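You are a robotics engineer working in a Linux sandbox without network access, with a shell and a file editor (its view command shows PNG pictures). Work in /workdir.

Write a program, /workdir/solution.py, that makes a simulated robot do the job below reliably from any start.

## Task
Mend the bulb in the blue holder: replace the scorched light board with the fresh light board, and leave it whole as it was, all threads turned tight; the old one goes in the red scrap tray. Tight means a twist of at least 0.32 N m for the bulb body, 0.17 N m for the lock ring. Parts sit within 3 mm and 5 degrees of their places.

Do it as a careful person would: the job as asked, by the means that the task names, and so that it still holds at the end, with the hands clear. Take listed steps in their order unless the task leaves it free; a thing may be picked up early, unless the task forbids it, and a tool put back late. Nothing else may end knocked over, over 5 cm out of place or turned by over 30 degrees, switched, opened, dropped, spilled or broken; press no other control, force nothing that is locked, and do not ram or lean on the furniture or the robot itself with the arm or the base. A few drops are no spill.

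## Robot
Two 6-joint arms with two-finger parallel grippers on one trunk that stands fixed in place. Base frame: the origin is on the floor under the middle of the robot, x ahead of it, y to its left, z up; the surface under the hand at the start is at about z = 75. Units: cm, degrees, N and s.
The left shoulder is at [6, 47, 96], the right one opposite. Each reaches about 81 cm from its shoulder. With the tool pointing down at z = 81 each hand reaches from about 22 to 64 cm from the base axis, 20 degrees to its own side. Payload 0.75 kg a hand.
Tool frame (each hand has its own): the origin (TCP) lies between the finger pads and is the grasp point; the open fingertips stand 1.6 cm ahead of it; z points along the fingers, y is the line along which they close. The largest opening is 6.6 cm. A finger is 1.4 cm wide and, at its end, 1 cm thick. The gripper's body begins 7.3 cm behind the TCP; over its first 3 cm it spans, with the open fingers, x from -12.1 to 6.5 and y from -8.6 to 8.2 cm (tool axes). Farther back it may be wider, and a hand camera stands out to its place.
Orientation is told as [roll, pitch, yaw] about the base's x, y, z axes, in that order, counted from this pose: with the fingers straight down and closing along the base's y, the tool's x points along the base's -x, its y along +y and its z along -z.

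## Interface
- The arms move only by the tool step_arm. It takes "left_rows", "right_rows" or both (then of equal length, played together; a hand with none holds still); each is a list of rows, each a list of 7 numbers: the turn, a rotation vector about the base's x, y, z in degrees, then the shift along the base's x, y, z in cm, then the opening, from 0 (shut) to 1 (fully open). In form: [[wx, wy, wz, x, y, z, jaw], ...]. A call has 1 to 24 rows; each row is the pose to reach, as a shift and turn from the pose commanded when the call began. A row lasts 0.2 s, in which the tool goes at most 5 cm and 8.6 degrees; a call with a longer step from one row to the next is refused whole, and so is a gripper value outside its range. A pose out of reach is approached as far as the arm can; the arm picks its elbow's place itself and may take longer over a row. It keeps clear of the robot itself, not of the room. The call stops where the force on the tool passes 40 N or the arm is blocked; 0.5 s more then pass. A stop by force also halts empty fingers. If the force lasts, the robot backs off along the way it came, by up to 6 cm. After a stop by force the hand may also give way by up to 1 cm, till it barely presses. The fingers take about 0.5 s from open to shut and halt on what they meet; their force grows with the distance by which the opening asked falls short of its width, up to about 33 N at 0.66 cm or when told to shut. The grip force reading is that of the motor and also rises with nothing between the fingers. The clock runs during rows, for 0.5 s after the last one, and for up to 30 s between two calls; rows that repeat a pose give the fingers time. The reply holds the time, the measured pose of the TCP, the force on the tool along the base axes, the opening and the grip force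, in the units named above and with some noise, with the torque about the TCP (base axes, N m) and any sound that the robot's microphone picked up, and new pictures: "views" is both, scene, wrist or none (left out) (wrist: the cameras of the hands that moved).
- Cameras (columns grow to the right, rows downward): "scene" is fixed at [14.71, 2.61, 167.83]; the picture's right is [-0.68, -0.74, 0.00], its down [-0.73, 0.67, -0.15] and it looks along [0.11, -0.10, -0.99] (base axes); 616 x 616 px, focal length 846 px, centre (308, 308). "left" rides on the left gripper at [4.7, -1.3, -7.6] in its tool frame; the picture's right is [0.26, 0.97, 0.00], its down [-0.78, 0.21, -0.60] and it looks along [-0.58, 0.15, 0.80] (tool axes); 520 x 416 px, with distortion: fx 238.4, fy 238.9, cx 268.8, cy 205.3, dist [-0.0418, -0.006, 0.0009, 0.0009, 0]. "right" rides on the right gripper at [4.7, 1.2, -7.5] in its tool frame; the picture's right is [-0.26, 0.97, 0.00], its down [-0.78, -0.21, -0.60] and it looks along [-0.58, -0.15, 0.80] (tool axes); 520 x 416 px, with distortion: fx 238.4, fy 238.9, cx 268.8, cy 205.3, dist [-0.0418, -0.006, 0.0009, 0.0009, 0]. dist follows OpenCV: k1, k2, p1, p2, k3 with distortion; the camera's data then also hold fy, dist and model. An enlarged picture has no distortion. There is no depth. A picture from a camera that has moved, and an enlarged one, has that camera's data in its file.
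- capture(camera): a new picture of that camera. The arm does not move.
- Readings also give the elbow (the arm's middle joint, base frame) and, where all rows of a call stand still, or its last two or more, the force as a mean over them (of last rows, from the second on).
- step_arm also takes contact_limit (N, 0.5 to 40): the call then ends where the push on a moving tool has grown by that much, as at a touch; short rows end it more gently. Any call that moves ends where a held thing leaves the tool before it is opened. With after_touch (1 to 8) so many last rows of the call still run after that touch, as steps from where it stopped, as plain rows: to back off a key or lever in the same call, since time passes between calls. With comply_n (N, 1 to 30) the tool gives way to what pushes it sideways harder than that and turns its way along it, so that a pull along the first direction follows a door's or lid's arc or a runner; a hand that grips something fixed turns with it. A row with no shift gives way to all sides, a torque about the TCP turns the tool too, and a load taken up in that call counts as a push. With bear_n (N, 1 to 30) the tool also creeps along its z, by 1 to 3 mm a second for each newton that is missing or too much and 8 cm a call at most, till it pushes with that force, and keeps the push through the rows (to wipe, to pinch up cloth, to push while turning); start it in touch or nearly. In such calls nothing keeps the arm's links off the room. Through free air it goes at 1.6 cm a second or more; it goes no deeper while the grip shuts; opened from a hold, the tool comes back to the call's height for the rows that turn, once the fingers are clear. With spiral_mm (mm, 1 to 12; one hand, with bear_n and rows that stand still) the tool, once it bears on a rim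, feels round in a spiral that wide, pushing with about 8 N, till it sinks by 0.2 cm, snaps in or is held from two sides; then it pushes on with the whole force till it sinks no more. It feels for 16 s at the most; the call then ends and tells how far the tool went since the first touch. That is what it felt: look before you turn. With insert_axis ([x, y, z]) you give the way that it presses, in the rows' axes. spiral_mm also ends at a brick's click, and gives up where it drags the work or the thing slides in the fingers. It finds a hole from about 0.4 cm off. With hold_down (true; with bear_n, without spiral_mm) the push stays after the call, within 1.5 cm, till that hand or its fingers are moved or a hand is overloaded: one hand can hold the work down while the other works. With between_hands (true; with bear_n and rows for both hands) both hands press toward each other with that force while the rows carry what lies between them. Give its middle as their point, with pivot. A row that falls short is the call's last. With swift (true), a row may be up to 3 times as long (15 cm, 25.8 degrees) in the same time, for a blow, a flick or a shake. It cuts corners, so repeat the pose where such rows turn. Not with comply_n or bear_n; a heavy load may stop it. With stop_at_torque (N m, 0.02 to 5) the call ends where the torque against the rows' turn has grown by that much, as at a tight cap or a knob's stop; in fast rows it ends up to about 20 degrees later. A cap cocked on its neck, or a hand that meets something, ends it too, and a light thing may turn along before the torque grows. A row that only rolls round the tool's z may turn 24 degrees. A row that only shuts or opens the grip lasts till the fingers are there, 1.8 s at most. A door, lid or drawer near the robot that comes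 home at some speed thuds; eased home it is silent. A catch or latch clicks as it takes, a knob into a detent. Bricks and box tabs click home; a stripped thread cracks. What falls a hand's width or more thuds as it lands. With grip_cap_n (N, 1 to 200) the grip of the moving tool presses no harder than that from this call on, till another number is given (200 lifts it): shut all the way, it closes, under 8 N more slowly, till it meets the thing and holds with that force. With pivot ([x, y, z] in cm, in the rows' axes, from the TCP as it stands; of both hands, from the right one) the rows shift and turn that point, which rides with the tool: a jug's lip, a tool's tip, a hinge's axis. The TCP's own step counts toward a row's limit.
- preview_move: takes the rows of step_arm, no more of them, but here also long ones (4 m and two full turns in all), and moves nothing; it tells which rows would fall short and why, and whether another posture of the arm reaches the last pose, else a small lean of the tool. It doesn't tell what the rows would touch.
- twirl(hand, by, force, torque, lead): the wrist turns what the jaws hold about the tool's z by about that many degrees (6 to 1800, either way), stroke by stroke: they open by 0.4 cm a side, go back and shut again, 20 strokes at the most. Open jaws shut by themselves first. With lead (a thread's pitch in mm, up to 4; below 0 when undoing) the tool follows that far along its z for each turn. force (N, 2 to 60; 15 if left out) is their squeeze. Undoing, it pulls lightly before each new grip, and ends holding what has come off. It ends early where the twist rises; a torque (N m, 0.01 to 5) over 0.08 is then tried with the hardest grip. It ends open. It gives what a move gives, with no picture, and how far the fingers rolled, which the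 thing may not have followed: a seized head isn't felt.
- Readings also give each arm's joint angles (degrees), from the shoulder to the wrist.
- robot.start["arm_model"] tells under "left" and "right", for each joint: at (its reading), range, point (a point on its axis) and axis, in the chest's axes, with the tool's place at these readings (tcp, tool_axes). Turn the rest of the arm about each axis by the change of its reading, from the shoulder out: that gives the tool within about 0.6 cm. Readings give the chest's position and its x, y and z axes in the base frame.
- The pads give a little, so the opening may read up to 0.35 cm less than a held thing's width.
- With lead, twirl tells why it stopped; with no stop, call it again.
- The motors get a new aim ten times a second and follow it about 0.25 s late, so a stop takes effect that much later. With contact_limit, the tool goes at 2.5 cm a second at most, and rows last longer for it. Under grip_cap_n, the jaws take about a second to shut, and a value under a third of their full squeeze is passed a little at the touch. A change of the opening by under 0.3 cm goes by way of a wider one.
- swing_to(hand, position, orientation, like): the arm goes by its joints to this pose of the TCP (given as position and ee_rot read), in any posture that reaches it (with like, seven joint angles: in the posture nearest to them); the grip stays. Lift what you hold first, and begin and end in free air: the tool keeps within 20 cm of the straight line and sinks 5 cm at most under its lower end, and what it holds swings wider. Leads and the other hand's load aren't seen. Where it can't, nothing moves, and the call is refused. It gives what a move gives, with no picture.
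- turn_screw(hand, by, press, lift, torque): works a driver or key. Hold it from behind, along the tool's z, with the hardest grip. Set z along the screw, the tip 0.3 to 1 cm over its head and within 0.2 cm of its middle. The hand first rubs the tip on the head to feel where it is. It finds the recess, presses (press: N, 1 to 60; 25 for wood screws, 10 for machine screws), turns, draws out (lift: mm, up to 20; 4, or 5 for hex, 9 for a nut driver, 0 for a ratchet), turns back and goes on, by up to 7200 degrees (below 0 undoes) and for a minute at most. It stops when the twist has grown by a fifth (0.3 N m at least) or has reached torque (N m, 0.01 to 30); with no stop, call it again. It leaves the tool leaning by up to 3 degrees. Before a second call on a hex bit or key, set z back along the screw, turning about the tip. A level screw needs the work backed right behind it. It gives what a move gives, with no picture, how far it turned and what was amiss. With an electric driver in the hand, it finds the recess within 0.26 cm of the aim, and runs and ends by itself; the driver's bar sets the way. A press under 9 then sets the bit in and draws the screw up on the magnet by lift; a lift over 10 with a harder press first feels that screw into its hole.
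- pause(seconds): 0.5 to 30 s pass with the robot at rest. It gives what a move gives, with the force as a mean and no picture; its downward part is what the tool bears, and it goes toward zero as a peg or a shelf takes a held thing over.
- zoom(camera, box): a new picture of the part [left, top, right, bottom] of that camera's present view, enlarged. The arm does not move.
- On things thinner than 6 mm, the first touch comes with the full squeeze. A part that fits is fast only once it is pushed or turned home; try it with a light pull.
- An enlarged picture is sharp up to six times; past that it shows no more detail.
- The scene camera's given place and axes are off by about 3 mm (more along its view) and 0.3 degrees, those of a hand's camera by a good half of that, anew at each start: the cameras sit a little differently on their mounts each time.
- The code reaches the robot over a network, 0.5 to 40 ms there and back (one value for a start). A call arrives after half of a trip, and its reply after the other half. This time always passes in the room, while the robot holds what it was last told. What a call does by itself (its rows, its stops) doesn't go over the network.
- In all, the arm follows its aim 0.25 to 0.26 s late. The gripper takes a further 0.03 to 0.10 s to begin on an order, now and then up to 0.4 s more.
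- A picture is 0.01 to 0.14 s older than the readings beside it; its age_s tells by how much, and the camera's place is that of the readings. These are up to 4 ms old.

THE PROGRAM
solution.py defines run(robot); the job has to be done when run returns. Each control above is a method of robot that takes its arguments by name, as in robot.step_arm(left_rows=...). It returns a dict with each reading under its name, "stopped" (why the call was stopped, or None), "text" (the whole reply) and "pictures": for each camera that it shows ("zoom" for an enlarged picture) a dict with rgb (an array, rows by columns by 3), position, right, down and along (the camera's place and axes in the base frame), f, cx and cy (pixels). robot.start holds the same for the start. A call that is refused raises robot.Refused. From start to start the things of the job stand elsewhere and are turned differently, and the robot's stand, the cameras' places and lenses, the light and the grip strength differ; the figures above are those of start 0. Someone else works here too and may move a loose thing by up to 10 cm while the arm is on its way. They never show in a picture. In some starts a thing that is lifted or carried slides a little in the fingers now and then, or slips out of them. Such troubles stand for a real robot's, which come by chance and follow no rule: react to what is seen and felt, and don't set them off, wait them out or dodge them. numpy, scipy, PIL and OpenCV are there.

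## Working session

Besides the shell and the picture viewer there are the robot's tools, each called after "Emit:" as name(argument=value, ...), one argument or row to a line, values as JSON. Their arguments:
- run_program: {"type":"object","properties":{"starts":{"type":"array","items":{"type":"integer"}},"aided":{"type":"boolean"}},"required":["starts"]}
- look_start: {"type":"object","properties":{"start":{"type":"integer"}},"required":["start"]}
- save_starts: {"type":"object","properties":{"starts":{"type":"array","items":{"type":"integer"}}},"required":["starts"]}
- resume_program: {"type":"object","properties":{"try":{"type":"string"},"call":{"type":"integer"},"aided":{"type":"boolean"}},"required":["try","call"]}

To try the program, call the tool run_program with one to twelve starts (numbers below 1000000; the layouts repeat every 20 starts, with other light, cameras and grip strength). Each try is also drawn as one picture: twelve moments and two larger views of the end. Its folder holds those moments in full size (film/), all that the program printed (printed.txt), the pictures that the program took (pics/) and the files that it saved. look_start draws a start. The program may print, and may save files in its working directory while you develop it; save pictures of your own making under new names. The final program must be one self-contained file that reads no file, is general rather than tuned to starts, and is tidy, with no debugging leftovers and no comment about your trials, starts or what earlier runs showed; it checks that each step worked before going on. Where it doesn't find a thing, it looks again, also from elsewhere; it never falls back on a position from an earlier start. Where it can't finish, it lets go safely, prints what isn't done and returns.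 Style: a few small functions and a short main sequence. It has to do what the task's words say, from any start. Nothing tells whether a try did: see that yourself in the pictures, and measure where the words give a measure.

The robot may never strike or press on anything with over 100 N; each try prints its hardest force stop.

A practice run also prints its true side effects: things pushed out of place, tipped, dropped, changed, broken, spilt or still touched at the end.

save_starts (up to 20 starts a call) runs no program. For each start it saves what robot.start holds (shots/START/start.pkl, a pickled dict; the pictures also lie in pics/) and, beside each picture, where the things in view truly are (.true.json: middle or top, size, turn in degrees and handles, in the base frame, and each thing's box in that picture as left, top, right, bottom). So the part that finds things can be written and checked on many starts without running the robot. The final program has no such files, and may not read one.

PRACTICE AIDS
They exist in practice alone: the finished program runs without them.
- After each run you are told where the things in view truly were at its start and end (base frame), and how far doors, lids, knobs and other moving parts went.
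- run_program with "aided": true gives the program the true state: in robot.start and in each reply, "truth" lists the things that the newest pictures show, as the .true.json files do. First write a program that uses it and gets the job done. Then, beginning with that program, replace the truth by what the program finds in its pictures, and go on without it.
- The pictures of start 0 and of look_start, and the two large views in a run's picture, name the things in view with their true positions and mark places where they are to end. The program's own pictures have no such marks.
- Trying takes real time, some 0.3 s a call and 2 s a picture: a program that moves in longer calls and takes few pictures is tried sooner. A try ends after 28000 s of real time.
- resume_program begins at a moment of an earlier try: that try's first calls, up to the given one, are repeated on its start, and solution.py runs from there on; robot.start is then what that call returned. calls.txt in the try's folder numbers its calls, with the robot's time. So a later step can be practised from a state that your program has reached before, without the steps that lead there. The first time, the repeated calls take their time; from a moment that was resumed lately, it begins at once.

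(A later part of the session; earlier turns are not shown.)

View /workdir/dev/ov0.png

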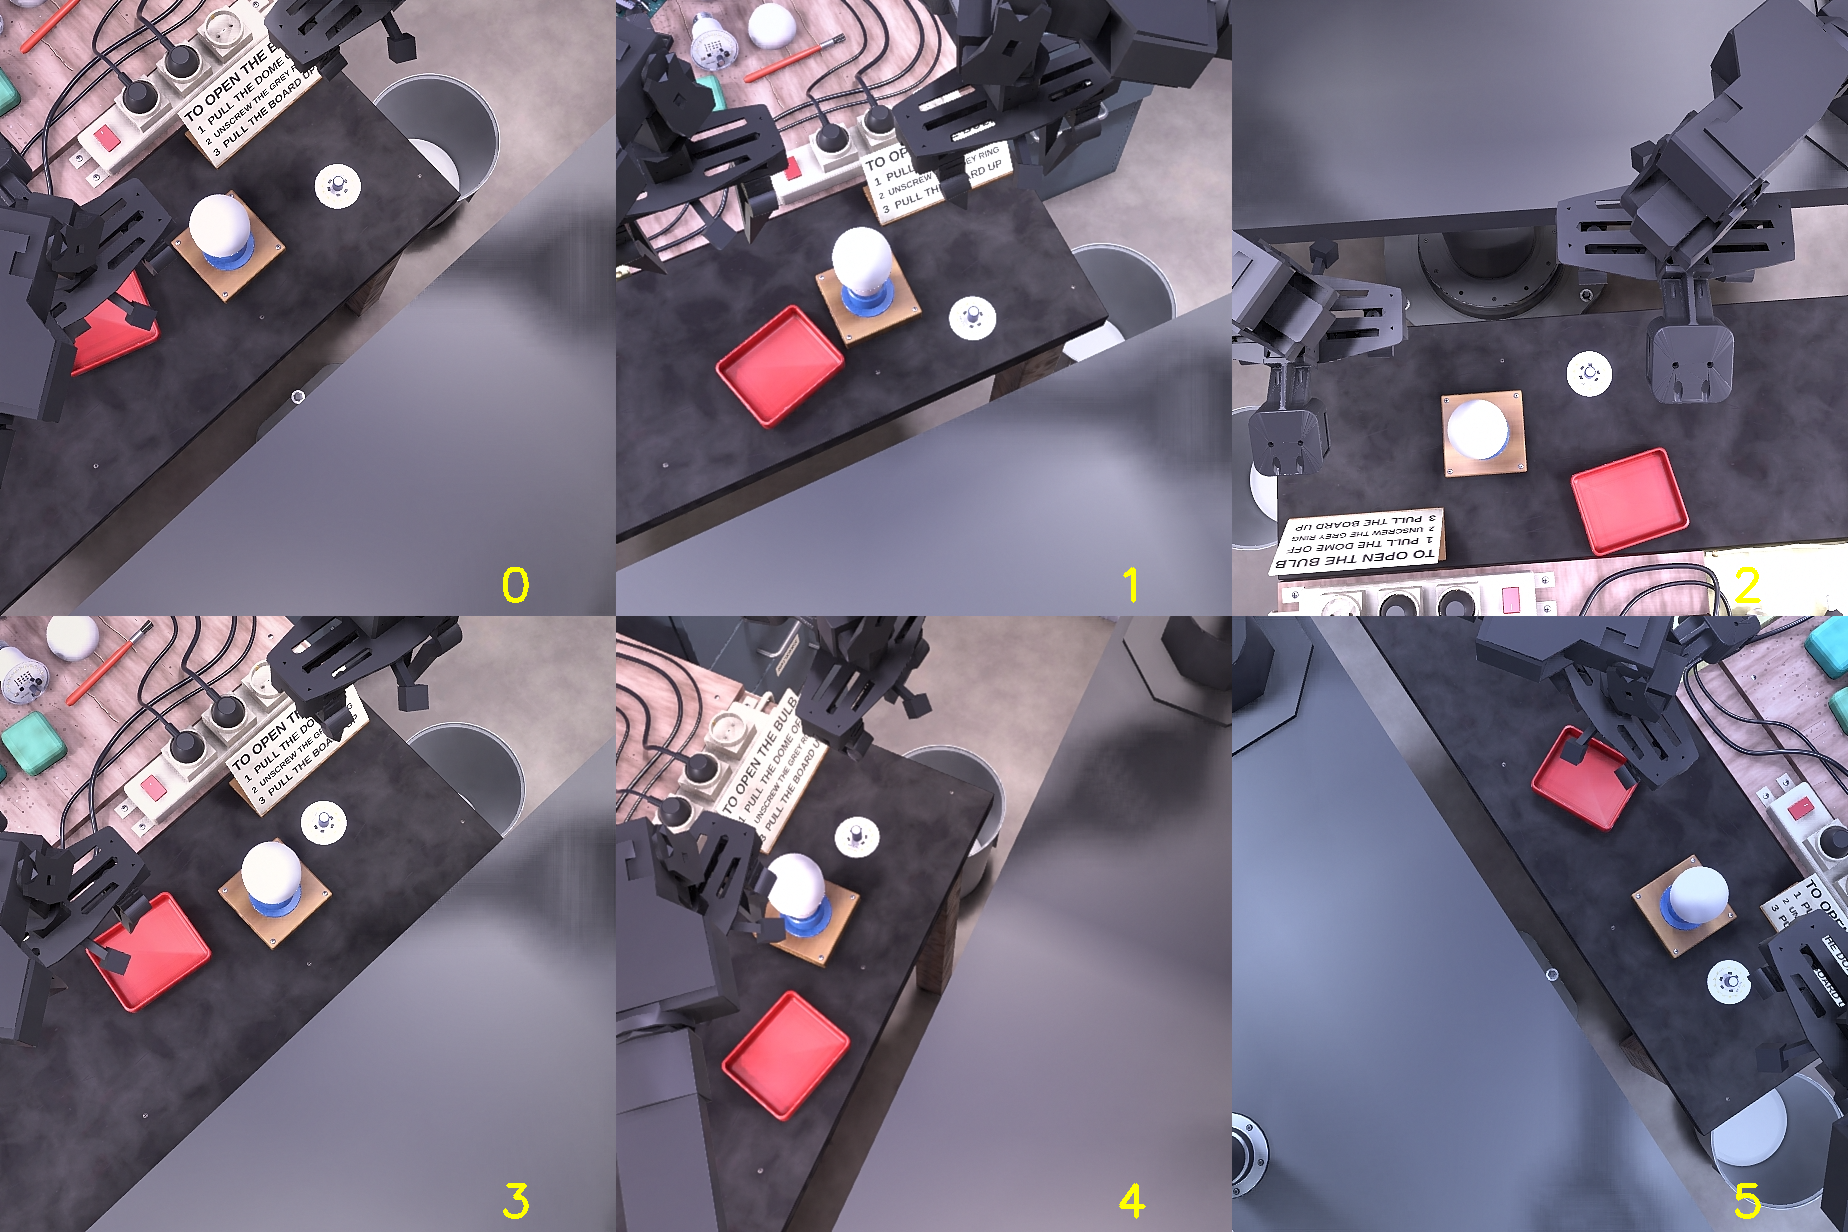

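View /workdir/dev/ov1.png

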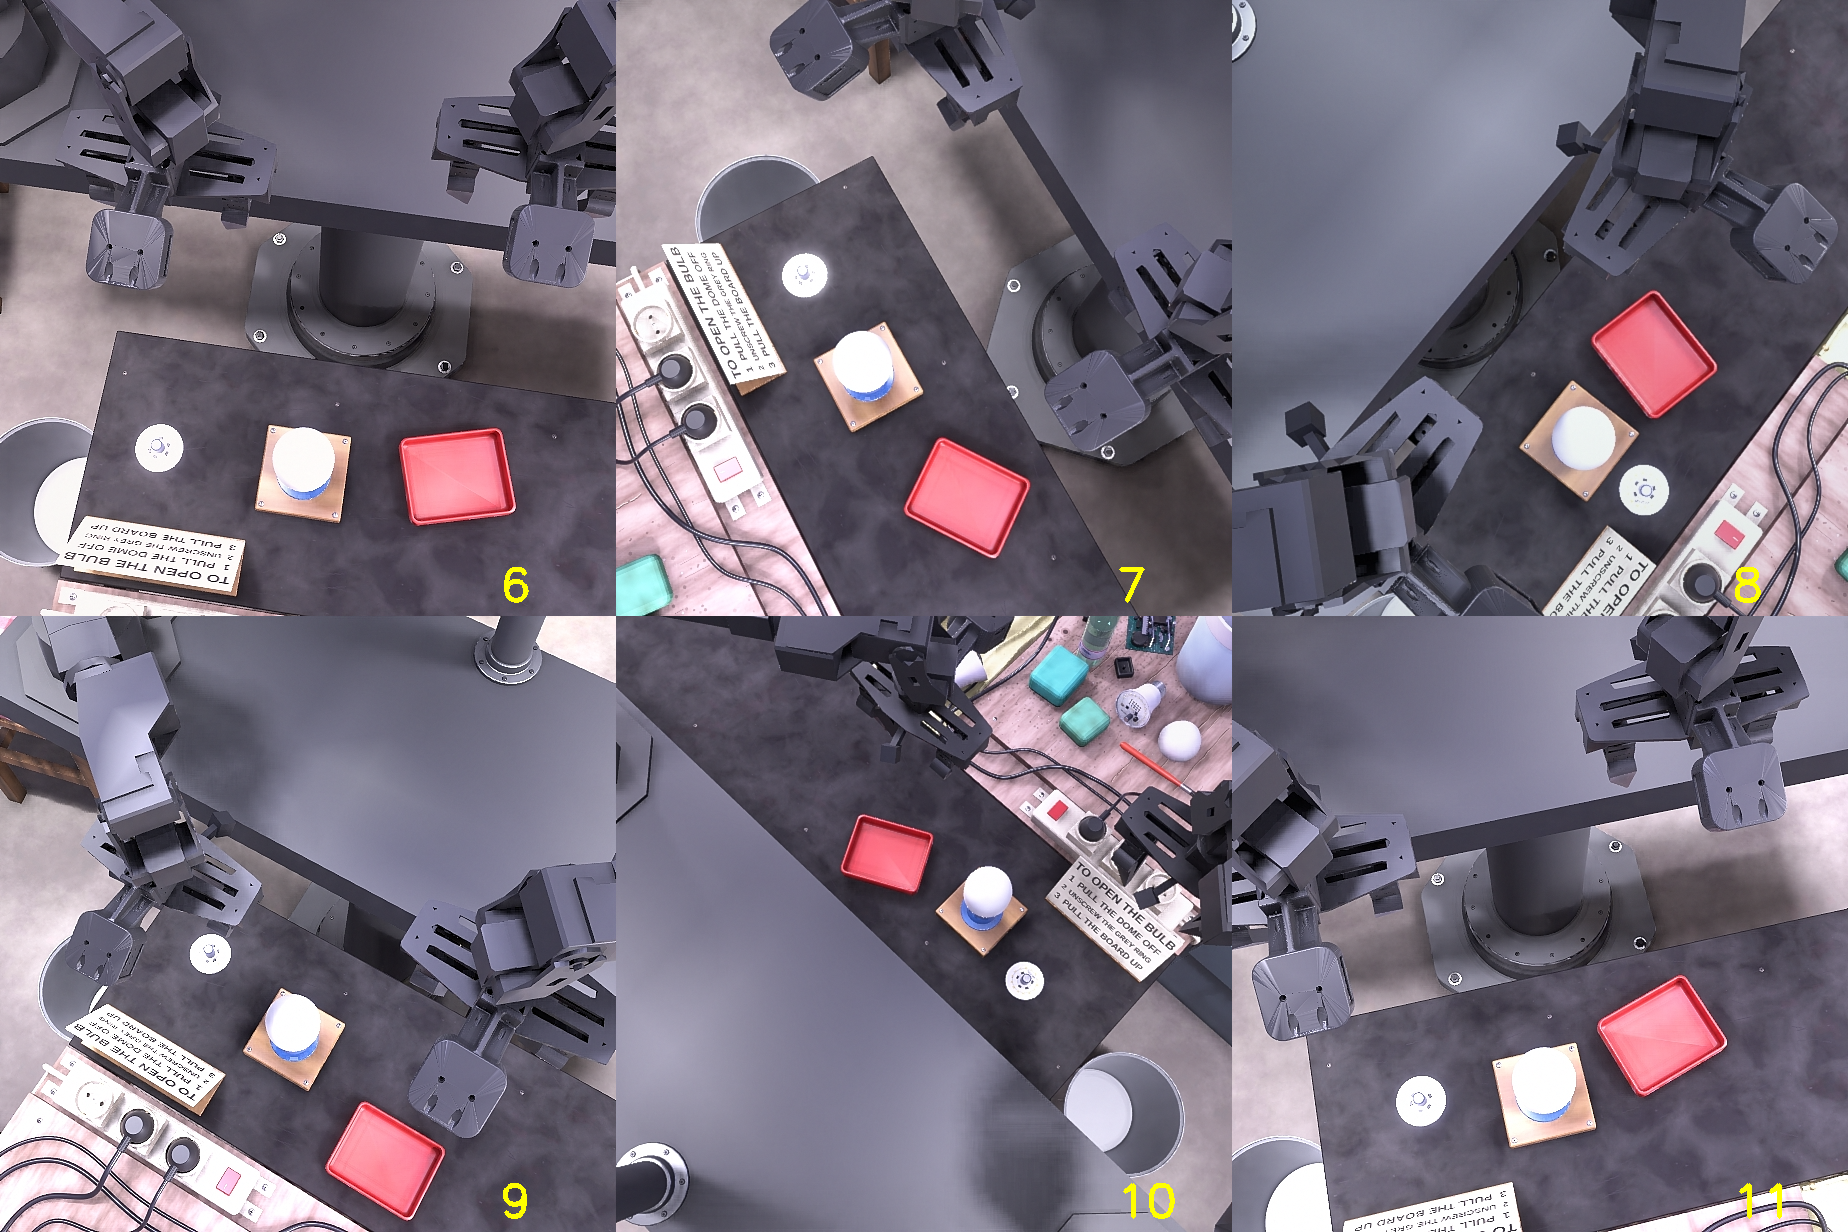

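View /workdir/dev/ov2.png

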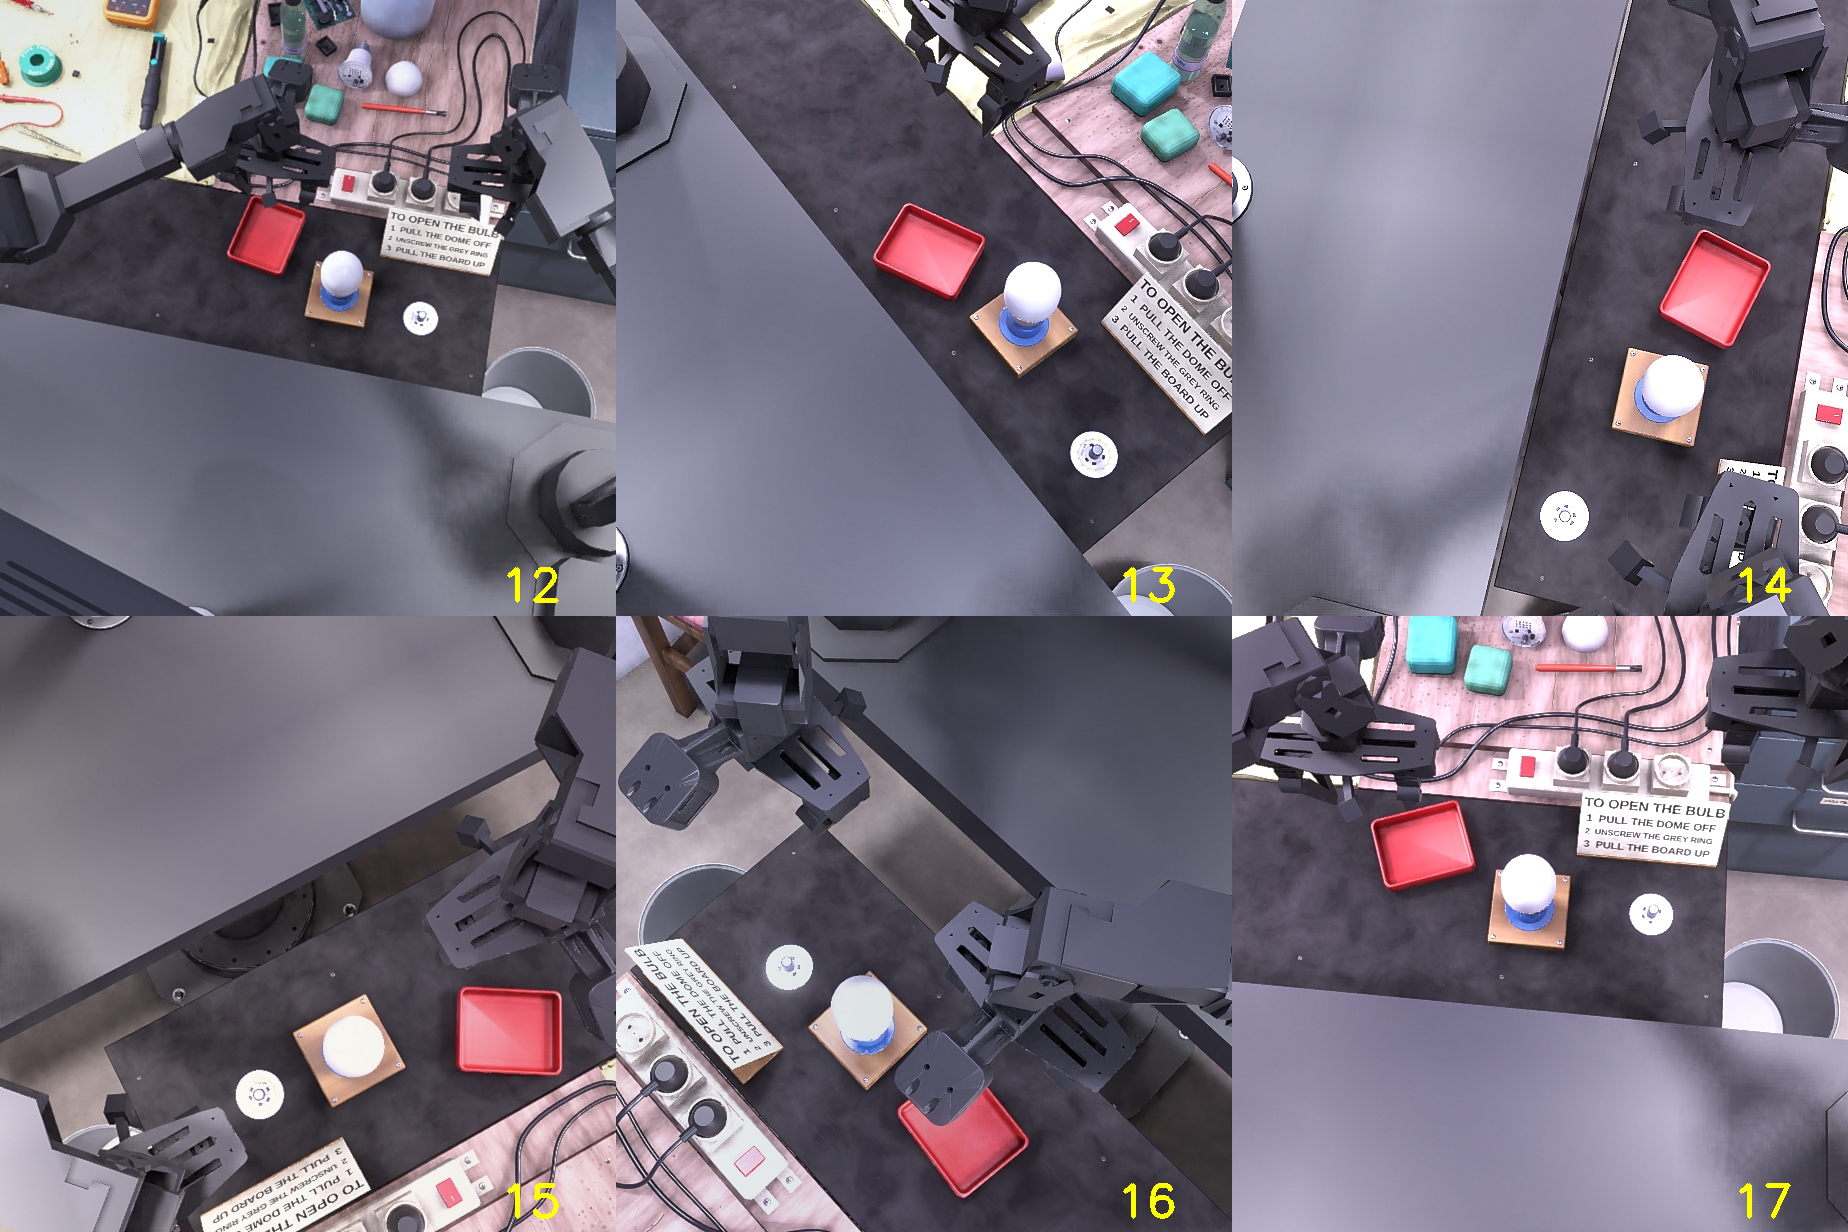

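```bash
cd /workdir; cat > solution.py <<'E'
import numpy as np, cv2, pickle
def proj(p, X):
    d=np.array(X)-p['position']
    return np.array([p['cx']+p['f']*d@p['right']/(d@p['along']), p['cy']+p['f']*d@p['down']/(d@p['along'])])
def run(robot):
    s=robot.start
    print(s.keys())
    print(s['truth'])
    print([m for m in dir(robot) if not m.startswith('_')])
    T={t['name']:t for t in s['truth'] if 'centre' in t} if isinstance(s['truth'],list) else None
    for cam,X,r in [('scene',[36,-4.5,82],60),('scene',[33.1,-18.3,76],50),('left',[36,-4.5,82],70),('left',[33.1,-18.3,76],40)]:
        u=proj(s['pictures'][cam],X)
        b=[max(0,int(u[0]-r)),max(0,int(u[1]-r)),int(u[0]+r),int(u[1]+r)]
        r=robot.zoom(camera=cam,box=b)
        print(r['text'])
        print({k:(v if k!='rgb' else v.shape) for k,v in r['pictures']['zoom'].items()})
    r=robot.step_arm(right_rows=[[0,0,0,0,0,-2*i,1] for i in range(1,6)],views='both')
    print(r['text'])
    print(r.keys())
    r=robot.preview_move(right_rows=[[0,0,0,0,0,-10,1],[0,0,90,0,0,-10,1]])
    print(r)
E
```

```text
(no output)
```

Emit:
run_program(
  starts=[0],
  aided=true,
)

```text
start 0: the program ran to its end; ended at 2 s after 6 calls; force stops 0; side effects: none; picture: runs/002_start0/film.png
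truly, at the start (base frame, cm): bulb body middle [36.0, -4.5, 80.8], turned -90.0 degrees; fresh light board middle [33.1, -18.3, 76.1], turned 46.0 degrees; milky dome middle [36.0, -4.5, 86.6], turned -90.0 degrees; red scrap tray top [39.3, 11.3, 75.4], turned -108.0 degrees; red scrap tray middle [39.3, 11.3, 76.1], turned -108.0 degrees; spring stand iron plug middle [53.7, -14.0, 80.1], turned 90.0 degrees; iron strip switch middle [53.6, -2.5, 78.1], turned to -12.0 degrees (shut -12.0, open 12.0); short stand iron plug middle [53.7, -8.0, 80.1], turned 90.0 degrees; empty bulb housing middle [60.1, 22.8, 76.9], turned 71.0 degrees; worn green sponge middle [66.8, 3.8, 78.0]; spring stand iron cord middle [67.1, -4.8, 78.0]; teal sponge middle [69.7, 11.4, 78.3]; short stand iron cord middle [68.1, -6.3, 77.1]; bottle cap middle [76.6, 10.8, 91.3], turned -90.0 degrees; spare led board middle [72.0, -0.1, 79.3], turned -93.0 degrees; flux brush middle [69.1, -8.9, 77.0], turned -85.0 degrees
truly, at the end (base frame, cm): bulb body middle [36.0, -4.5, 80.8], turned -90.0 degrees; fresh light board middle [33.1, -18.3, 76.1], turned 46.0 degrees; milky dome middle [36.0, -4.5, 86.6], turned -90.0 degrees; red scrap tray top [39.3, 11.3, 75.4], turned -108.0 degrees; spring stand iron plug middle [53.7, -14.0, 80.1], turned 90.0 degrees; red scrap tray middle [39.3, 11.3, 76.1], turned -108.0 degrees; short stand iron plug middle [53.7, -8.0, 80.1], turned 90.0 degrees; iron strip switch middle [53.6, -2.5, 78.1], turned to -12.0 degrees (shut -12.0, open 12.0); empty bulb housing middle [60.1, 22.8, 76.9], turned 71.0 degrees; spring stand iron cord middle [67.1, -4.8, 78.0]; worn green sponge middle [66.8, 3.8, 78.0]; short stand iron cord middle [68.1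, -6.3, 77.1]; flux brush middle [69.1, -8.9, 77.0], turned -85.0 degrees; teal sponge middle [69.7, 11.4, 78.3]; bottle cap middle [76.6, 10.8, 91.3], turned -90.0 degrees; spare led board middle [72.0, -0.1, 79.3], turned -93.0 degrees
truly, parts that move: iron strip switch turns from -12 (shut) to 12 (open) degrees: -12 at the start, -12 to -12 on the way, -12 at the end
urn about the tool's z of", 'chest position', 'chest axes', 'truth', 'pictures'])
{'stopped': None, 'text': 'every row is in reach', 'every row is in reach': '', 'truth': [{'name': 'bulb body', 'centre': [36.0, -4.5, 80.8], 'size': [5.8, 5.8, 7.3], 'yaw': -90.0, 'tilt': 0, 'foot_top_z': [77.1, 84.4]}, {'name': 'fresh light board', 'centre': [33.1, -18.3, 76.1], 'size': [5.2, 5.2, 2.2], 'yaw': 46.0, 'tilt': 0, 'foot_top_z': [75.0, 77.2]}, {'name': 'milky dome', 'centre': [36.0, -4.5, 86.6], 'size': [5.9, 5.9, 4.2], 'yaw': -90.0, 'tilt': 0, 'foot_top_z': [84.5, 88.6]}, {'name': 'red scrap tray', 'top': [39.3, 11.3, 75.4], 'size': [10.0, 8.0], 'yaw': -108.0}, {'name': 'spring stand iron plug', 'centre': [53.7, -14.0, 80.1], 'size': [3.4, 3.4, 4.2], 'yaw': 90.0, 'tilt': 0, 'foot_top_z': [78.0, 82.2]}, {'name': 'red scrap tray', 'centre': [39.3, 11.3, 76.1], 'size': [11.0, 9.0, 2.2], 'yaw': -108.0, 'tilt': 0, 'foot_top_z': [75.0, 77.2]}, {'name': 'short stand iron plug', 'centre': [53.7, -8.0, 80.1], 'size': [3.4, 3.4, 4.2], 'yaw': 90.0, 'tilt': 0, 'foot_top_z': [78.0, 82.2]}, {'name': 'iron strip switch', 'centre': [53.6, -2.5, 78.1], 'moves': 'turns', 'axis': [0.0, 1.0, 0.0], 'pivot': [53.7, -2.5, 77.8], 'now': -12.0, 'shut_open': [-12.0, 12.0]}, {'name': 'empty bulb housing', 'centre': [60.1, 22.8, 76.9], 'size': [5.8, 5.7, 7.3], 'yaw': 71.0, 'tilt': 76, 'foot_top_z': [73.0, 80.9]}, {'name': 'spring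 stand iron cord', 'centre': [67.1, -4.8, 78.0], 'corners': [[86.2, -22.4, 76.8], [84.8, 16.0, 89.3], [52.8, 19.4, 75.5], [63.2, -23.1, 76.8]], 'top_z': 89.8}, {'name': 'worn green sponge', 'centre': [66.8, 3.8, 78.0], 'corners': [[69.7, 5.8, 78.3], [64.4, 6.4, 78.3], [63.9, 1.7, 78.3], [69.2, 1.2, 78.3]], 'top_z': 79.5}, {'name': 'short stand iron cord', 'centre': [68.1, -6.3, 77.1], 'corners': [[90.5, -23.0, 76.7], [77.1, 26.2, 83.3], [54.1, 19.1, 75.2], [63.1, -26.0, 76.7]], 'top_z': 83.4}, {'name': 'flux brush', 'centre': [69.1, -8.9, 77.0], 'size': [13.8, 1.0, 1.0], 'yaw': -85.0, 'tilt': 0, 'foot_top_z': [76.5, 77.5]}, {'name': 'teal sponge', 'centre': [69.7, 11.4, 78.3], 'corners': [[73.2, 8.8, 78.7], [72.8, 14.4, 78.7], [66.2, 13.9, 78.7], [66.6, 8.4, 78.7]], 'top_z': 80.1}, {'name': 'bottle cap', 'centre': [76.6, 10.8, 91.3], 'size': [2.5, 2.5, 3.0], 'yaw': -90.0, 'tilt': 0, 'foot_top_z': [89.8, 92.8]}, {'name': 'spare led board', 'centre': [72.0, -0.1, 79.3], 'size': [5.3, 5.2, 1.4], 'yaw': -93.0, 'tilt': 77, 'foot_top_z': [76.6, 82.0]}], 'pictures': {}}
```

```bash
cd /workdir; ls -R runs/002_start0; cat runs/002_start0/calls.txt; cut -c1-600 runs/002_start0/printed.txt
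```

```text
runs/002_start0:
calls.txt
film
film.png
pics
printed.txt
solution.py

runs/002_start0/film:
00_0s.png
01_0s.png
02_0s.png
03_2s.png
04_2s.png
05_2s.png
06_2s.png
07_2s.png
08_2s.png
09_2s.png
10_2s.png
11_2s.png

runs/002_start0/pics:
000_left.json
000_left.png
000_right.json
000_right.png
000_scene.json
000_scene.png
001_zoom.json
001_zoom.png
002_zoom.json
002_zoom.png
003_zoom.json
003_zoom.png
004_zoom.json
004_zoom.png
005_right.json
005_right.png
005_scene.json
005_scene.png
1 0.1 s zoom
2 0.1 s zoom
3 0.1 s zoom
4 0.1 s zoom
5 1.6 s step_arm
6 1.6 s preview_move
dict_keys(['stopped', 'text', 't', 'left_position', 'left_ee_rot', 'left_ft_force', 'left_moment', 'left_gripper_width', 'left_gripper_force', 'left_joint angles', 'left_elbow', 'right_position', 'right_ee_rot', 'right_ft_force', 'right_moment', 'right_gripper_width', 'right_gripper_force', 'right_joint angles', 'right_elbow', 'chest position', 'chest axes', 'truth', 'pictures', 'arm_model'])
[{'name': 'bulb body', 'centre': [36.0, -4.5, 80.8], 'size': [5.8, 5.8, 7.3], 'yaw': -90.0, 'tilt': 0, 'foot_top_z': [77.1, 84.4]}, {'name': 'fresh light board', 'centre': [33.1, -18.3, 76.1], 'size': [5.2, 5.2, 2.2], 'yaw': 46.0, 'tilt': 0, 'foot_top_z': [75.0, 77.2]}, {'name': 'milky dome', 'centre': [36.0, -4.5, 86.6], 'size': [5.9, 5.9, 4.2], 'yaw': -90.0, 'tilt': 0, 'foot_top_z': [84.5, 88.6]}, {'name': 'red scrap tray', 'top': [39.3, 11.3, 75.4], 'size': [10.0, 8.0], 'yaw': -108.0}, {'name': 'red scrap tray', 'centre': [39.3, 11.3, 76.1], 'size': [11.0, 9.0, 2.2], 'yaw': -108.0, 'tilt': 
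['Refused', 'start']
5.13 times; it has an f, cx and cy of its own
{'position': array([ 14.71,   2.61, 167.83]), 'right': array([-0.677, -0.736,  0.   ]), 'down': array([-0.7273,  0.669 , -0.1531]), 'along': array([ 0.1127, -0.1037, -0.9882]), 'f': 4343.9, 'cx': 764.9, 'cy': 662.2, 'age_s': 0.104, 'rgb': (616, 616, 3)}
6.16 times; it has an f, cx and cy of its own
{'position': array([ 14.71,   2.61, 167.83]), 'right': array([-0.677, -0.736,  0.   ]), 'down': array([-0.7273,  0.669 , -0.1531]), 'along': array([ 0.1127, -0.1037, -0.9882]), 'f': 5212.7, 'cx': 147.8, 'cy': 1041.0, 'age_s': 0.114, 'rgb': (616, 616, 3)}
2.60 times; it has an f, cx and cy of its own
{'position': array([ 29.82,   6.12, 107.66]), 'right': array([-0.2519,  0.9676,  0.0175]), 'down': array([0.7821, 0.1929, 0.5925]), 'along': array([ 0.57  ,  0.1629, -0.8053]), 'f': 618.8, 'cx': 627.7, 'cy': 579.8, 'age_s': 0.033, 'rgb': (417, 520, 3)}
5.33 times; it has an f, cx and cy of its own
{'position': array([ 29.82,   6.12, 107.66]), 'right': array([-0.2519,  0.9676,  0.0175]), 'down': array([0.7821, 0.1929, 0.5925]), 'along': array([ 0.57  ,  0.1629, -0.8053]), 'f': 1271.5, 'cx': 1774.8, 'cy': 1390.9, 'age_s': 0.019, 'rgb': (417, 520, 3)}
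t: 1.6
left_position: [34.49, 7.44, 100.01]
left_ee_rot: [0.7, 0.4, -0.2]
left_ft_force: [3.5, -5.0, 1.6]
left_moment: [0.19, 0.05, -0.01]
left_gripper_width: 6.61
left_gripper_force: 0.1
left_joint angles: [54.3, 27.3, 0.0, 62.6, 0.0, 90.9, 54.0]
left_elbow: [16.97, 31.68, 120.03]
right_position: [35.26, -21.96, 95.25]
right_ee_rot: [0.0, 0.5, 0.3]
right_ft_force: [0.2, 0.3, 2.4]
right_moment: [-0.14, 0.09, -0.02]
right_gripper_width: 6.6
right_gripper_force: 0.0
right_joint angles: [40.4, 8.3, 0.0, 100.3, 0.3, 71.8, 39.9]
right_elbow: [13.65, -40.32, 124.8]
right joints allow a turn about the tool's z of: [130.0, -210.0]
chest position: [-0.0, 0.0, 95.99]
chest axes: [[1.0, 0.0, 0.0], [0.0, 1.0, 0.0], [0.0, 0.0, 1.0]]
dict_keys(['stopped', 'text', 't', 'left_position', 'left_ee_rot', 'left_ft_force', 'left_moment', 'left_gripper_width', 'left_gripper_force', 'left_joint angles', 'left_elbow', 'right_position', 'right_ee_rot', 'right_ft_force', 'right_moment', 'right_gripper_width', 'right_gripper_force', 'right_joint angles', 'right_elbow', "right joints allow a turn about the tool's z of", 'chest position', 'chest axes', 'truth', 'pictures'])
{'stopped': None, 'text': 'every row is in reach', 'every row is in reach': '', 'truth': [{'name': 'bulb body', 'centre': [36.0, -4.5, 80.8], 'size': [5.8, 5.8, 7.3], 'yaw': -90.0, 'tilt': 0, 'foot_top_z': [77.1, 84.4]}, {'name': 'fresh light board', 'centre': [33.1, -18.3, 76.1], 'size': [5.2, 5.2, 2.2], 'yaw': 46.0, 'tilt': 0, 'foot_top_z': [75.0, 77.2]}, {'name': 'milky dome', 'centre': [36.0, -4.5, 86.6], 'size': [5.9, 5.9, 4.2], 'yaw': -90.0, 'tilt': 0, 'foot_top_z': [84.5, 88.6]}, {'name': 'red scrap tray', 'top': [39.3, 11.3, 75.4], 'size': [10.0, 8.0], 'yaw': -108.0}, {'name': 'spring 
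```

```bash
cd /workdir; cat > dev/mont.py <<'E'
import sys, cv2, numpy as np, os
def mont(files,out,cols=3,h=None):
    ims=[cv2.imread(f) for f in files]
    H=h or max(i.shape[0] for i in ims)
    if h: ims=[cv2.resize(i,(int(i.shape[1]*h/i.shape[0]),h),interpolation=cv2.INTER_AREA) for i in ims]
    W=max(i.shape[1] for i in ims)
    cells=[]
    for f,i in zip(files,ims):
        c=np.zeros((H,W,3),np.uint8); c[:i.shape[0],:i.shape[1]]=i
        cv2.putText(c,os.path.basename(f)[:-4],(5,18),0,0.55,(0,255,255),1)
        cells.append(c)
    while len(cells)%cols: cells.append(np.zeros((H,W,3),np.uint8))
    cv2.imwrite(out,np.vstack([np.hstack(cells[i:i+cols]) for i in range(0,len(cells),cols)]))
if __name__=='__main__':
    mont(sys.argv[4:],sys.argv[1],int(sys.argv[2]),int(sys.argv[3]) or None)
E
python3 dev/mont.py dev/m.png 3 0 runs/002_start0/pics/00[1-4]_zoom.png runs/002_start0/pics/005*.png
```

```text
(no output)
```

View /workdir/dev/m.png

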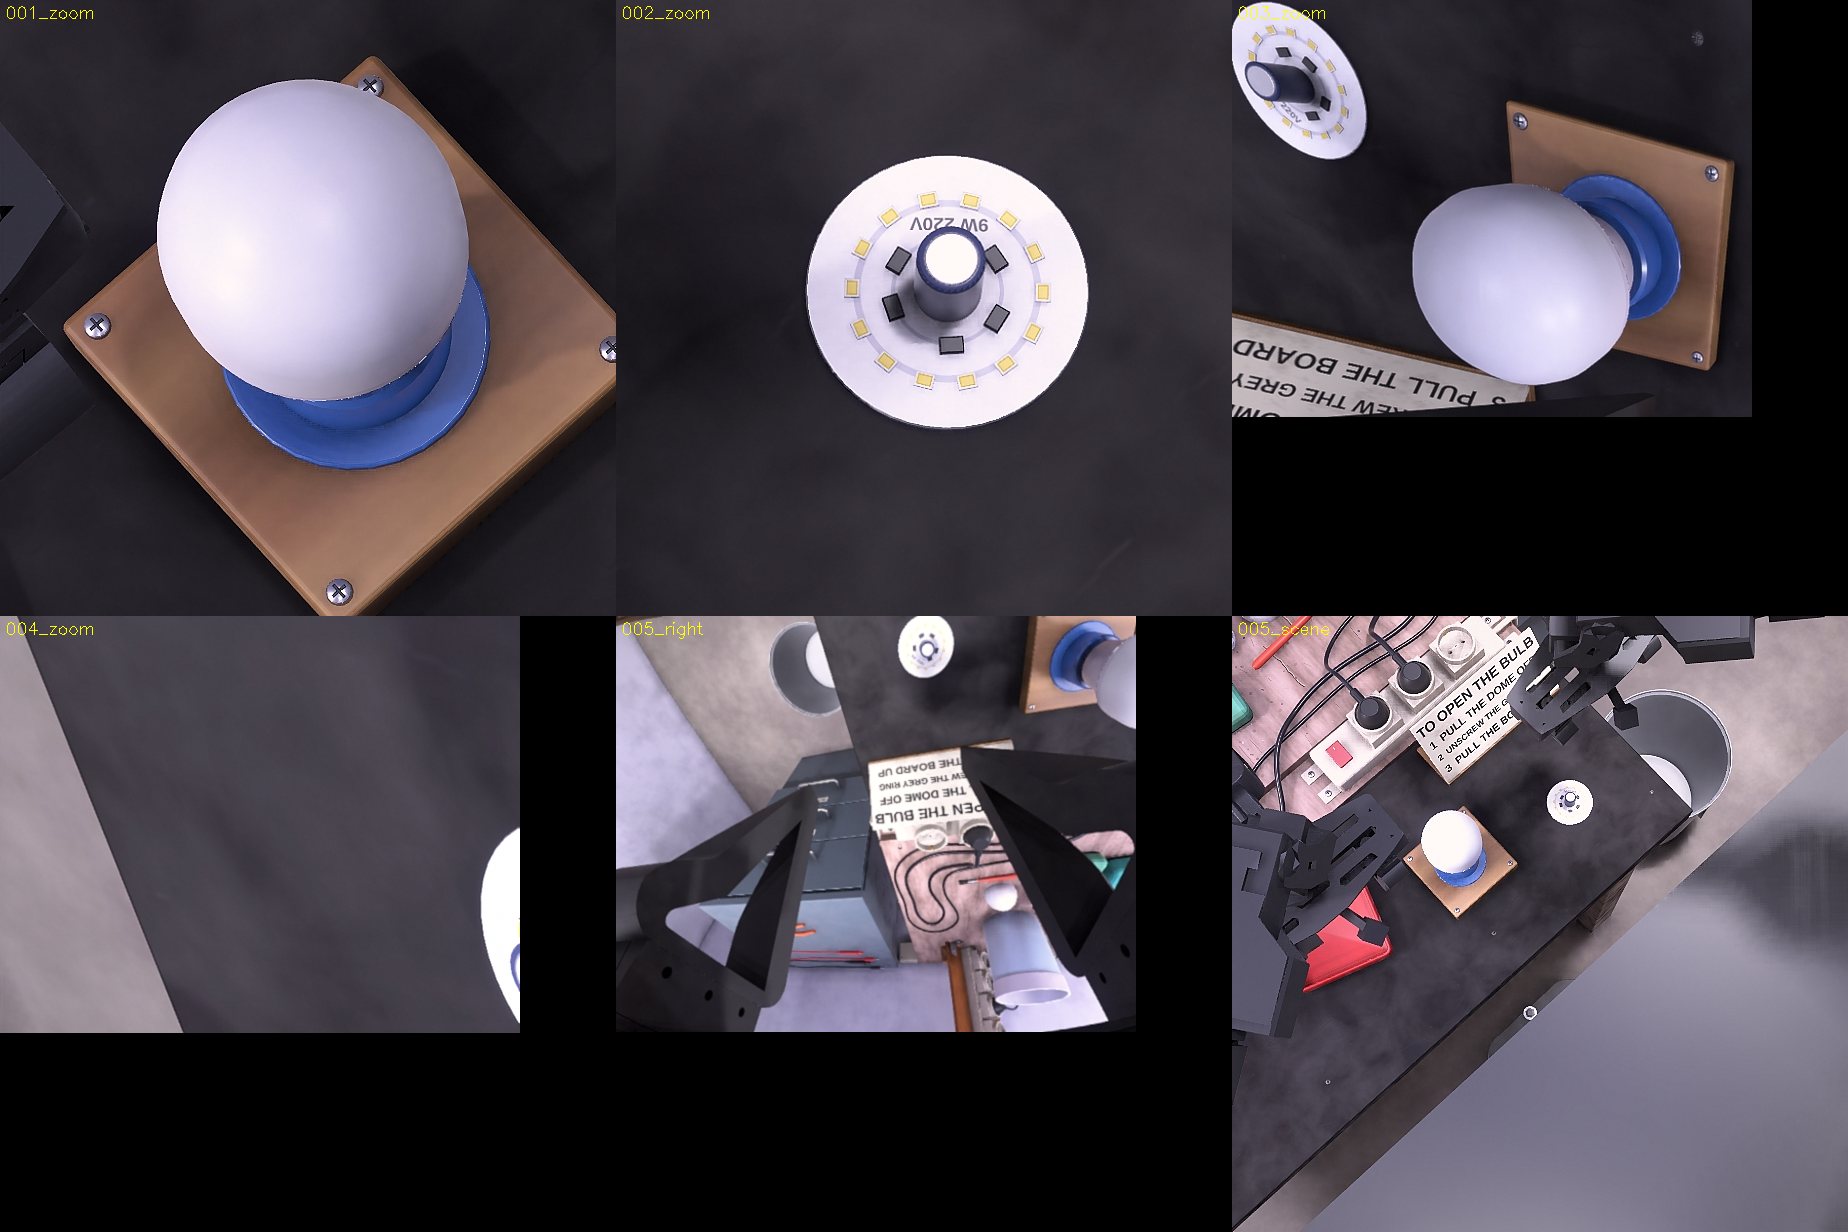

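View /workdir/runs/002_start0/film.png

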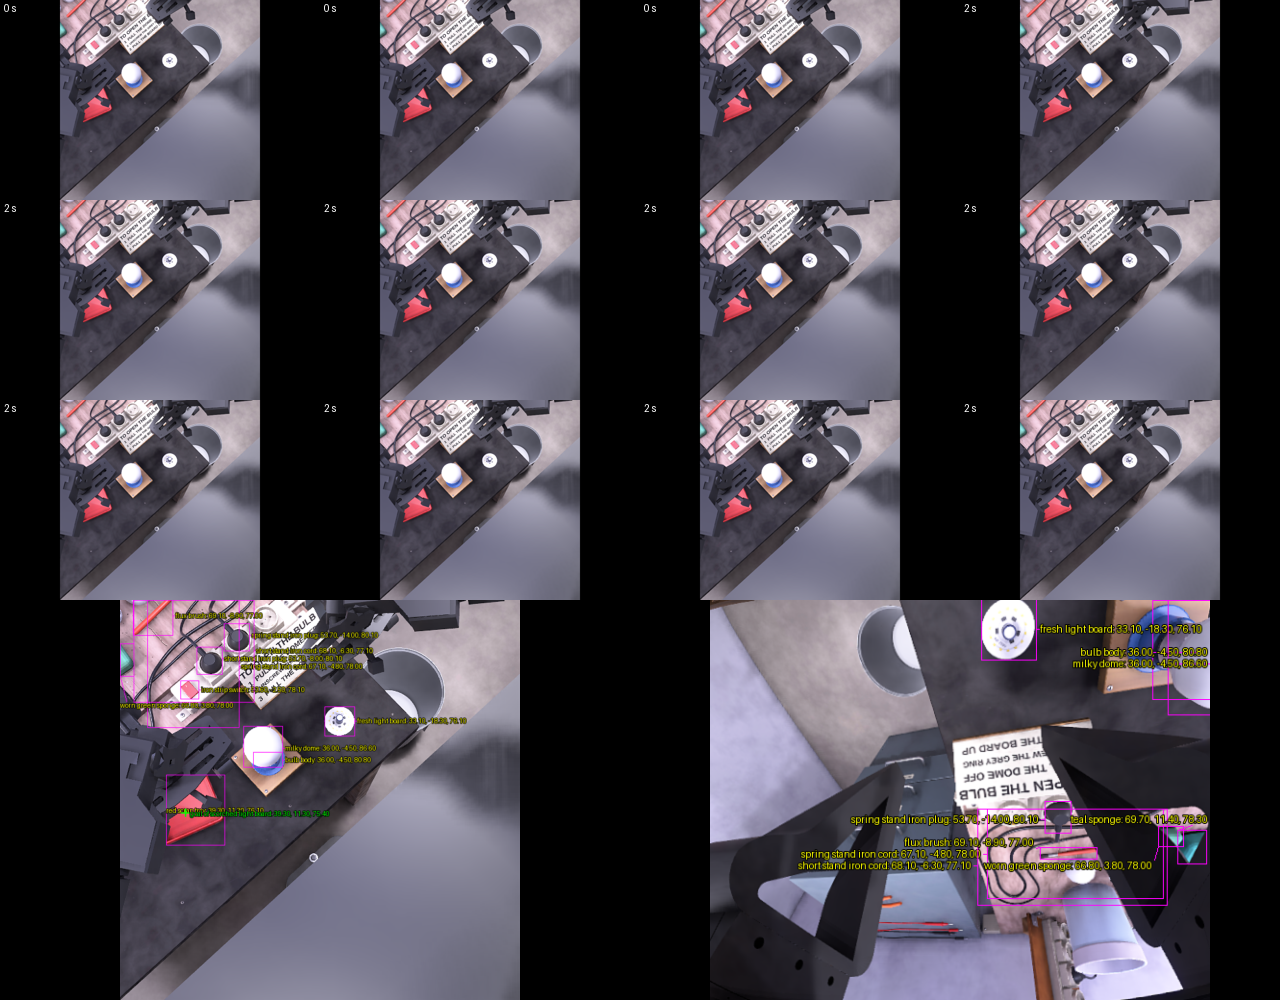

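```bash
cd /workdir; cat > dev/lib0.py <<'E'
import numpy as np, cv2, pickle
from scipy.spatial.transform import Rotation as Rot
np.set_printoptions(precision=2, suppress=True, linewidth=160)
R0=np.diag([-1.,1,-1])
def rot(rpy): return Rot.from_euler('xyz',rpy,degrees=True).as_matrix()@R0
def rpy(R): return Rot.from_matrix(R@R0).as_euler('xyz',degrees=True)
def rv(R): return Rot.from_matrix(R).as_rotvec(degrees=True)
def proj(p, X):
    d=np.array(X)-p['position']
    return np.array([p['cx']+p['f']*d@p['right']/(d@p['along']), p['cy']+p['f']*d@p['down']/(d@p['along'])])
class B:
    def __init__(s,robot):
        s.r=robot; s.last=robot.start; s.jaw={'left':1,'right':1}; s.log=[]
    def pos(s,h): return np.array(s.last[h+'_position'])
    def R(s,h): return rot(s.last[h+'_ee_rot'])
    def show(s,h,tag=''):
        r=s.last
        print(tag,h,'t',r['t'],'p',r[h+'_position'],'r',r[h+'_ee_rot'],'F',r[h+'_ft_force'],'M',r[h+'_moment'],'w',r[h+'_gripper_width'],r[h+'_gripper_force'],'stop',r['stopped'],{k:v for k,v in r.items() if not k.startswith(('left','right','chest','truth','pictures','text','stopped','arm_model')) and k!='t'})
    def step(s,h,d=(0,0,0),w=(0,0,0),jaw=None,speed=3,hold=0,n=None,**kw):
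        d=np.array(d,float); w=np.array(w,float)
        if jaw is not None: s.jaw[h]=jaw
        n=n or int(max(1,np.ceil(np.linalg.norm(d)/speed),np.ceil(np.linalg.norm(w)/8)))
        rows=[[*map(float,w*k/n),*map(float,d*k/n),s.jaw[h]] for k in list(range(1,n+1))+[n]*hold]
        s.last=s.r.step_arm(**{h+'_rows':rows},**kw)
        return s.last
    def goto(s,h,p,r,it=2,**kw):
        for i in range(it):
            s.step(h,np.array(p)-s.pos(h),rv(rot(r)@s.R(h).T),**kw)
    def snap(s,cam,tag,box=None):
        r=s.r.zoom(camera=cam,box=[int(b) for b in box]) if box is not None else s.r.capture(camera=cam)
        p=r['pictures']['zoom' if box is not None else cam]
        s.log.append(dict(tag=tag,cam=cam,pic=p,state={k:v for k,v in s.last.items() if k!='pictures'},truth=r.get('truth')))
        return p
    def truth(s,names=('bulb body','milky dome','lock ring','light board')):
        for t in s.last.get('truth',[]):
            if any(n in t['name'] for n in names): print('   ',t)
    def save(s): pickle.dump(s.log,open('log.pkl','wb'))
E
cat > dev/e1.py <<'E'
def run(robot):
    b=B(robot)
    H=np.array([36,-4.5,0])
    b.goto('left',[36,22,100],[0,0,0],it=1)
    sc=robot.start['pictures']['scene']
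    u=proj(sc,[36,-4.5,77]); b.snap('scene','plate',[u[0]-70,u[1]-70,u[0]+70,u[1]+70])
    for z,dx,yaw in [(100,0,0),(94,0,0),(94,-5,0),(94,0,45),(94,0,90),(94,0,-45),(94,0,-90)]:
        b.goto('right',H+[dx,0,z],[0,0,yaw]); b.show('right')
        b.snap('right',f'{z},{dx},{yaw}')
        b.snap('right',f'{z},{dx},{yaw}',[120,0,380,208])
    b.goto('right',[30,-25,100],[0,0,0],it=1)
    b.goto('left',[36,8,84],[0,0,-90]); b.show('left')
    b.snap('left','side')
    b.goto('left',[36,8,84],[-30,0,0],it=0)
    R=Rot.from_euler('x',-40,degrees=True).as_matrix()@rot([0,0,-90])
    b.goto('left',[36,5,83],rpy(R)); b.show('left')
    b.snap('left','side2')
    b.snap('left','side2',[130,50,390,258])
    b.snap('scene','side2')
    b.save()
E
cat dev/lib0.py dev/e1.py > solution.py
```

```text
(no output)
```

Emit:
run_program(
  starts=[0],
)

```text
start 0: the program ran to its end; ended at 29 s after 39 calls; force stops 0; side effects: none; picture: runs/003_start0/film.png
truly, at the start (base frame, cm): bulb body middle [36.0, -4.5, 80.8], turned -90.0 degrees; fresh light board middle [33.1, -18.3, 76.1], turned 46.0 degrees; milky dome middle [36.0, -4.5, 86.6], turned -90.0 degrees; red scrap tray top [39.3, 11.3, 75.4], turned -108.0 degrees; red scrap tray middle [39.3, 11.3, 76.1], turned -108.0 degrees; spring stand iron plug middle [53.7, -14.0, 80.1], turned 90.0 degrees; iron strip switch middle [53.6, -2.5, 78.1], turned to -12.0 degrees (shut -12.0, open 12.0); short stand iron plug middle [53.7, -8.0, 80.1], turned 90.0 degrees; empty bulb housing middle [60.1, 22.8, 76.9], turned 71.0 degrees; worn green sponge middle [66.8, 3.8, 78.0]; spring stand iron cord middle [67.1, -4.8, 78.0]; teal sponge middle [69.7, 11.4, 78.3]; short stand iron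 cord middle [68.1, -6.3, 77.1]; bottle cap middle [76.6, 10.8, 91.3], turned -90.0 degrees; spare led board middle [72.0, -0.1, 79.3], turned -93.0 degrees; flux brush middle [69.1, -8.9, 77.0], turned -85.0 degrees
truly, at the end (base frame, cm): bulb body middle [36.0, -4.5, 80.8], turned -90.0 degrees; fresh light board middle [33.1, -18.3, 76.1], turned 46.0 degrees; lock ring middle [36.0, -4.5, 84.9], turned -90.0 degrees; milky dome middle [36.0, -4.5, 86.6], turned -90.0 degrees; red scrap tray middle [39.3, 11.3, 76.1], turned -108.0 degrees; iron strip switch middle [53.6, -2.5, 78.1], turned to -12.0 degrees (shut -12.0, open 12.0); short stand iron plug middle [53.7, -8.0, 80.1], turned 90.0 degrees; spring stand iron plug middle [53.7, -14.0, 80.1], turned 90.0 degrees; worn green sponge middle [66.8, 3.8, 78.0]; spring stand iron cord middle [67.1, -4.8, 78.0]; teal sponge middle [69.7, 11.4, 78.3]; short stand iron cord middle [68.1, -6.3, 77.1]; flux brush middle [69.1, -8.9, 77.0], turned -85.0 degrees; spare led board middle [72.0, -0.1, 79.3], turned -93.0 degrees; spare led bulb middle [75.9, -0.3, 78.4], turned -93.0 degrees; spare bulb diffuser middle [74.5, -8.0, 78.3], turned -90.0 degrees
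truly, parts that move: iron strip switch turns from -12 (shut) to 12 (open) degrees: -12 at the start, -12 to -12 on the way, -12 at the end
 right t 4.3 p [36.01, -4.37, 100.05] r [-0.1, -0.1, 0.0] F [-6.9, -9.3, -3.2] M [0.14, -0.16, -0.05] w 6.6 0.1 stop None {}
 right t 6.3 p [36.0, -4.57, 93.43] r [-0.3, 0.5, 0.0] F [5.2, 9.1, 1.3] M [-0.16, 0.06, 0.01] w 6.6 0.2 stop None {}
 right t 8.0 p [30.96, -4.55, 94.08] r [-0.1, -0.2, -0.1] F [5.1, 9.9, 0.2] M [-0.15, 0.1, 0.01] w 6.6 0.1 stop None {}
 right t 10.4 p [36.04, -4.62, 94.02] r [0.3, 0.4, 45.2] F [-6.1, -7.2, -1.0] M [0.0, 0.07, 0.03] w 6.6 0.0 stop None {}
 right t 12.9 p [36.12, -4.43, 93.77] r [0.2, -0.2, 90.2] F [3.3, 4.7, 2.3] M [-0.11, 0.14, -0.02] w 6.6 0.1 stop None {}
 right t 17.7 p [35.99, -4.5, 92.82] r [-1.3, -0.3, -45.2] F [6.5, 10.4, -0.1] M [-0.13, 0.02, -0.01] w 6.6 0.0 stop None {}
 right t 20.2 p [35.92, -4.32, 94.16] r [0.4, -0.1, -90.1] F [6.7, 9.2, 0.6] M [-0.17, 0.05, 0.02] w 6.6 0.0 stop None {}
 left t 26.7 p [35.96, 7.8, 83.96] r [-0.1, -0.3, -90.3] F [-5.8, 6.9, 0.7] M [0.11, 0.11, 0.03] w 6.61 0.0 stop None {}
 left t 29.1 p [35.89, 4.96, 82.59] r [-0.7, -39.9, -89.1] F [5.3, -5.8, -4.2] M [0.02, 0.0, -0.08] w 6.61 0.0 stop None {}
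```

```bash
cd /workdir; ls runs/003_start0 runs/003_start0/pics | head -70 | tr '\n' ' '; P=runs/003_start0/pics; python3 dev/mont.py dev/m.png 4 0 $(ls $P/*.png | tail -n +5 | head -14 ); python3 dev/mont.py dev/m2.png 2 0 $(ls $P/*.png | tail -n 4 )
```

```text
runs/003_start0: calls.txt film film.png log.pkl pics printed.txt solution.py  runs/003_start0/pics: 000_left.json 000_left.png 000_right.json 000_right.png 000_scene.json 000_scene.png 002_zoom.json 002_zoom.png 005_right.json 005_right.png 006_zoom.json 006_zoom.png 010_right.json 010_right.png 011_zoom.json 011_zoom.png 014_right.json 014_right.png 015_zoom.json 015_zoom.png 018_right.json 018_right.png 019_zoom.json 019_zoom.png 023_right.json 023_right.png 024_zoom.json 024_zoom.png 028_right.json 028_right.png 029_zoom.json 029_zoom.png 032_right.json 032_right.png 033_zoom.json 033_zoom.png 038_left.json 038_left.png 042_left.json 042_left.png 043_zoom.json 043_zoom.png 044_scene.json 044_scene.png 
```

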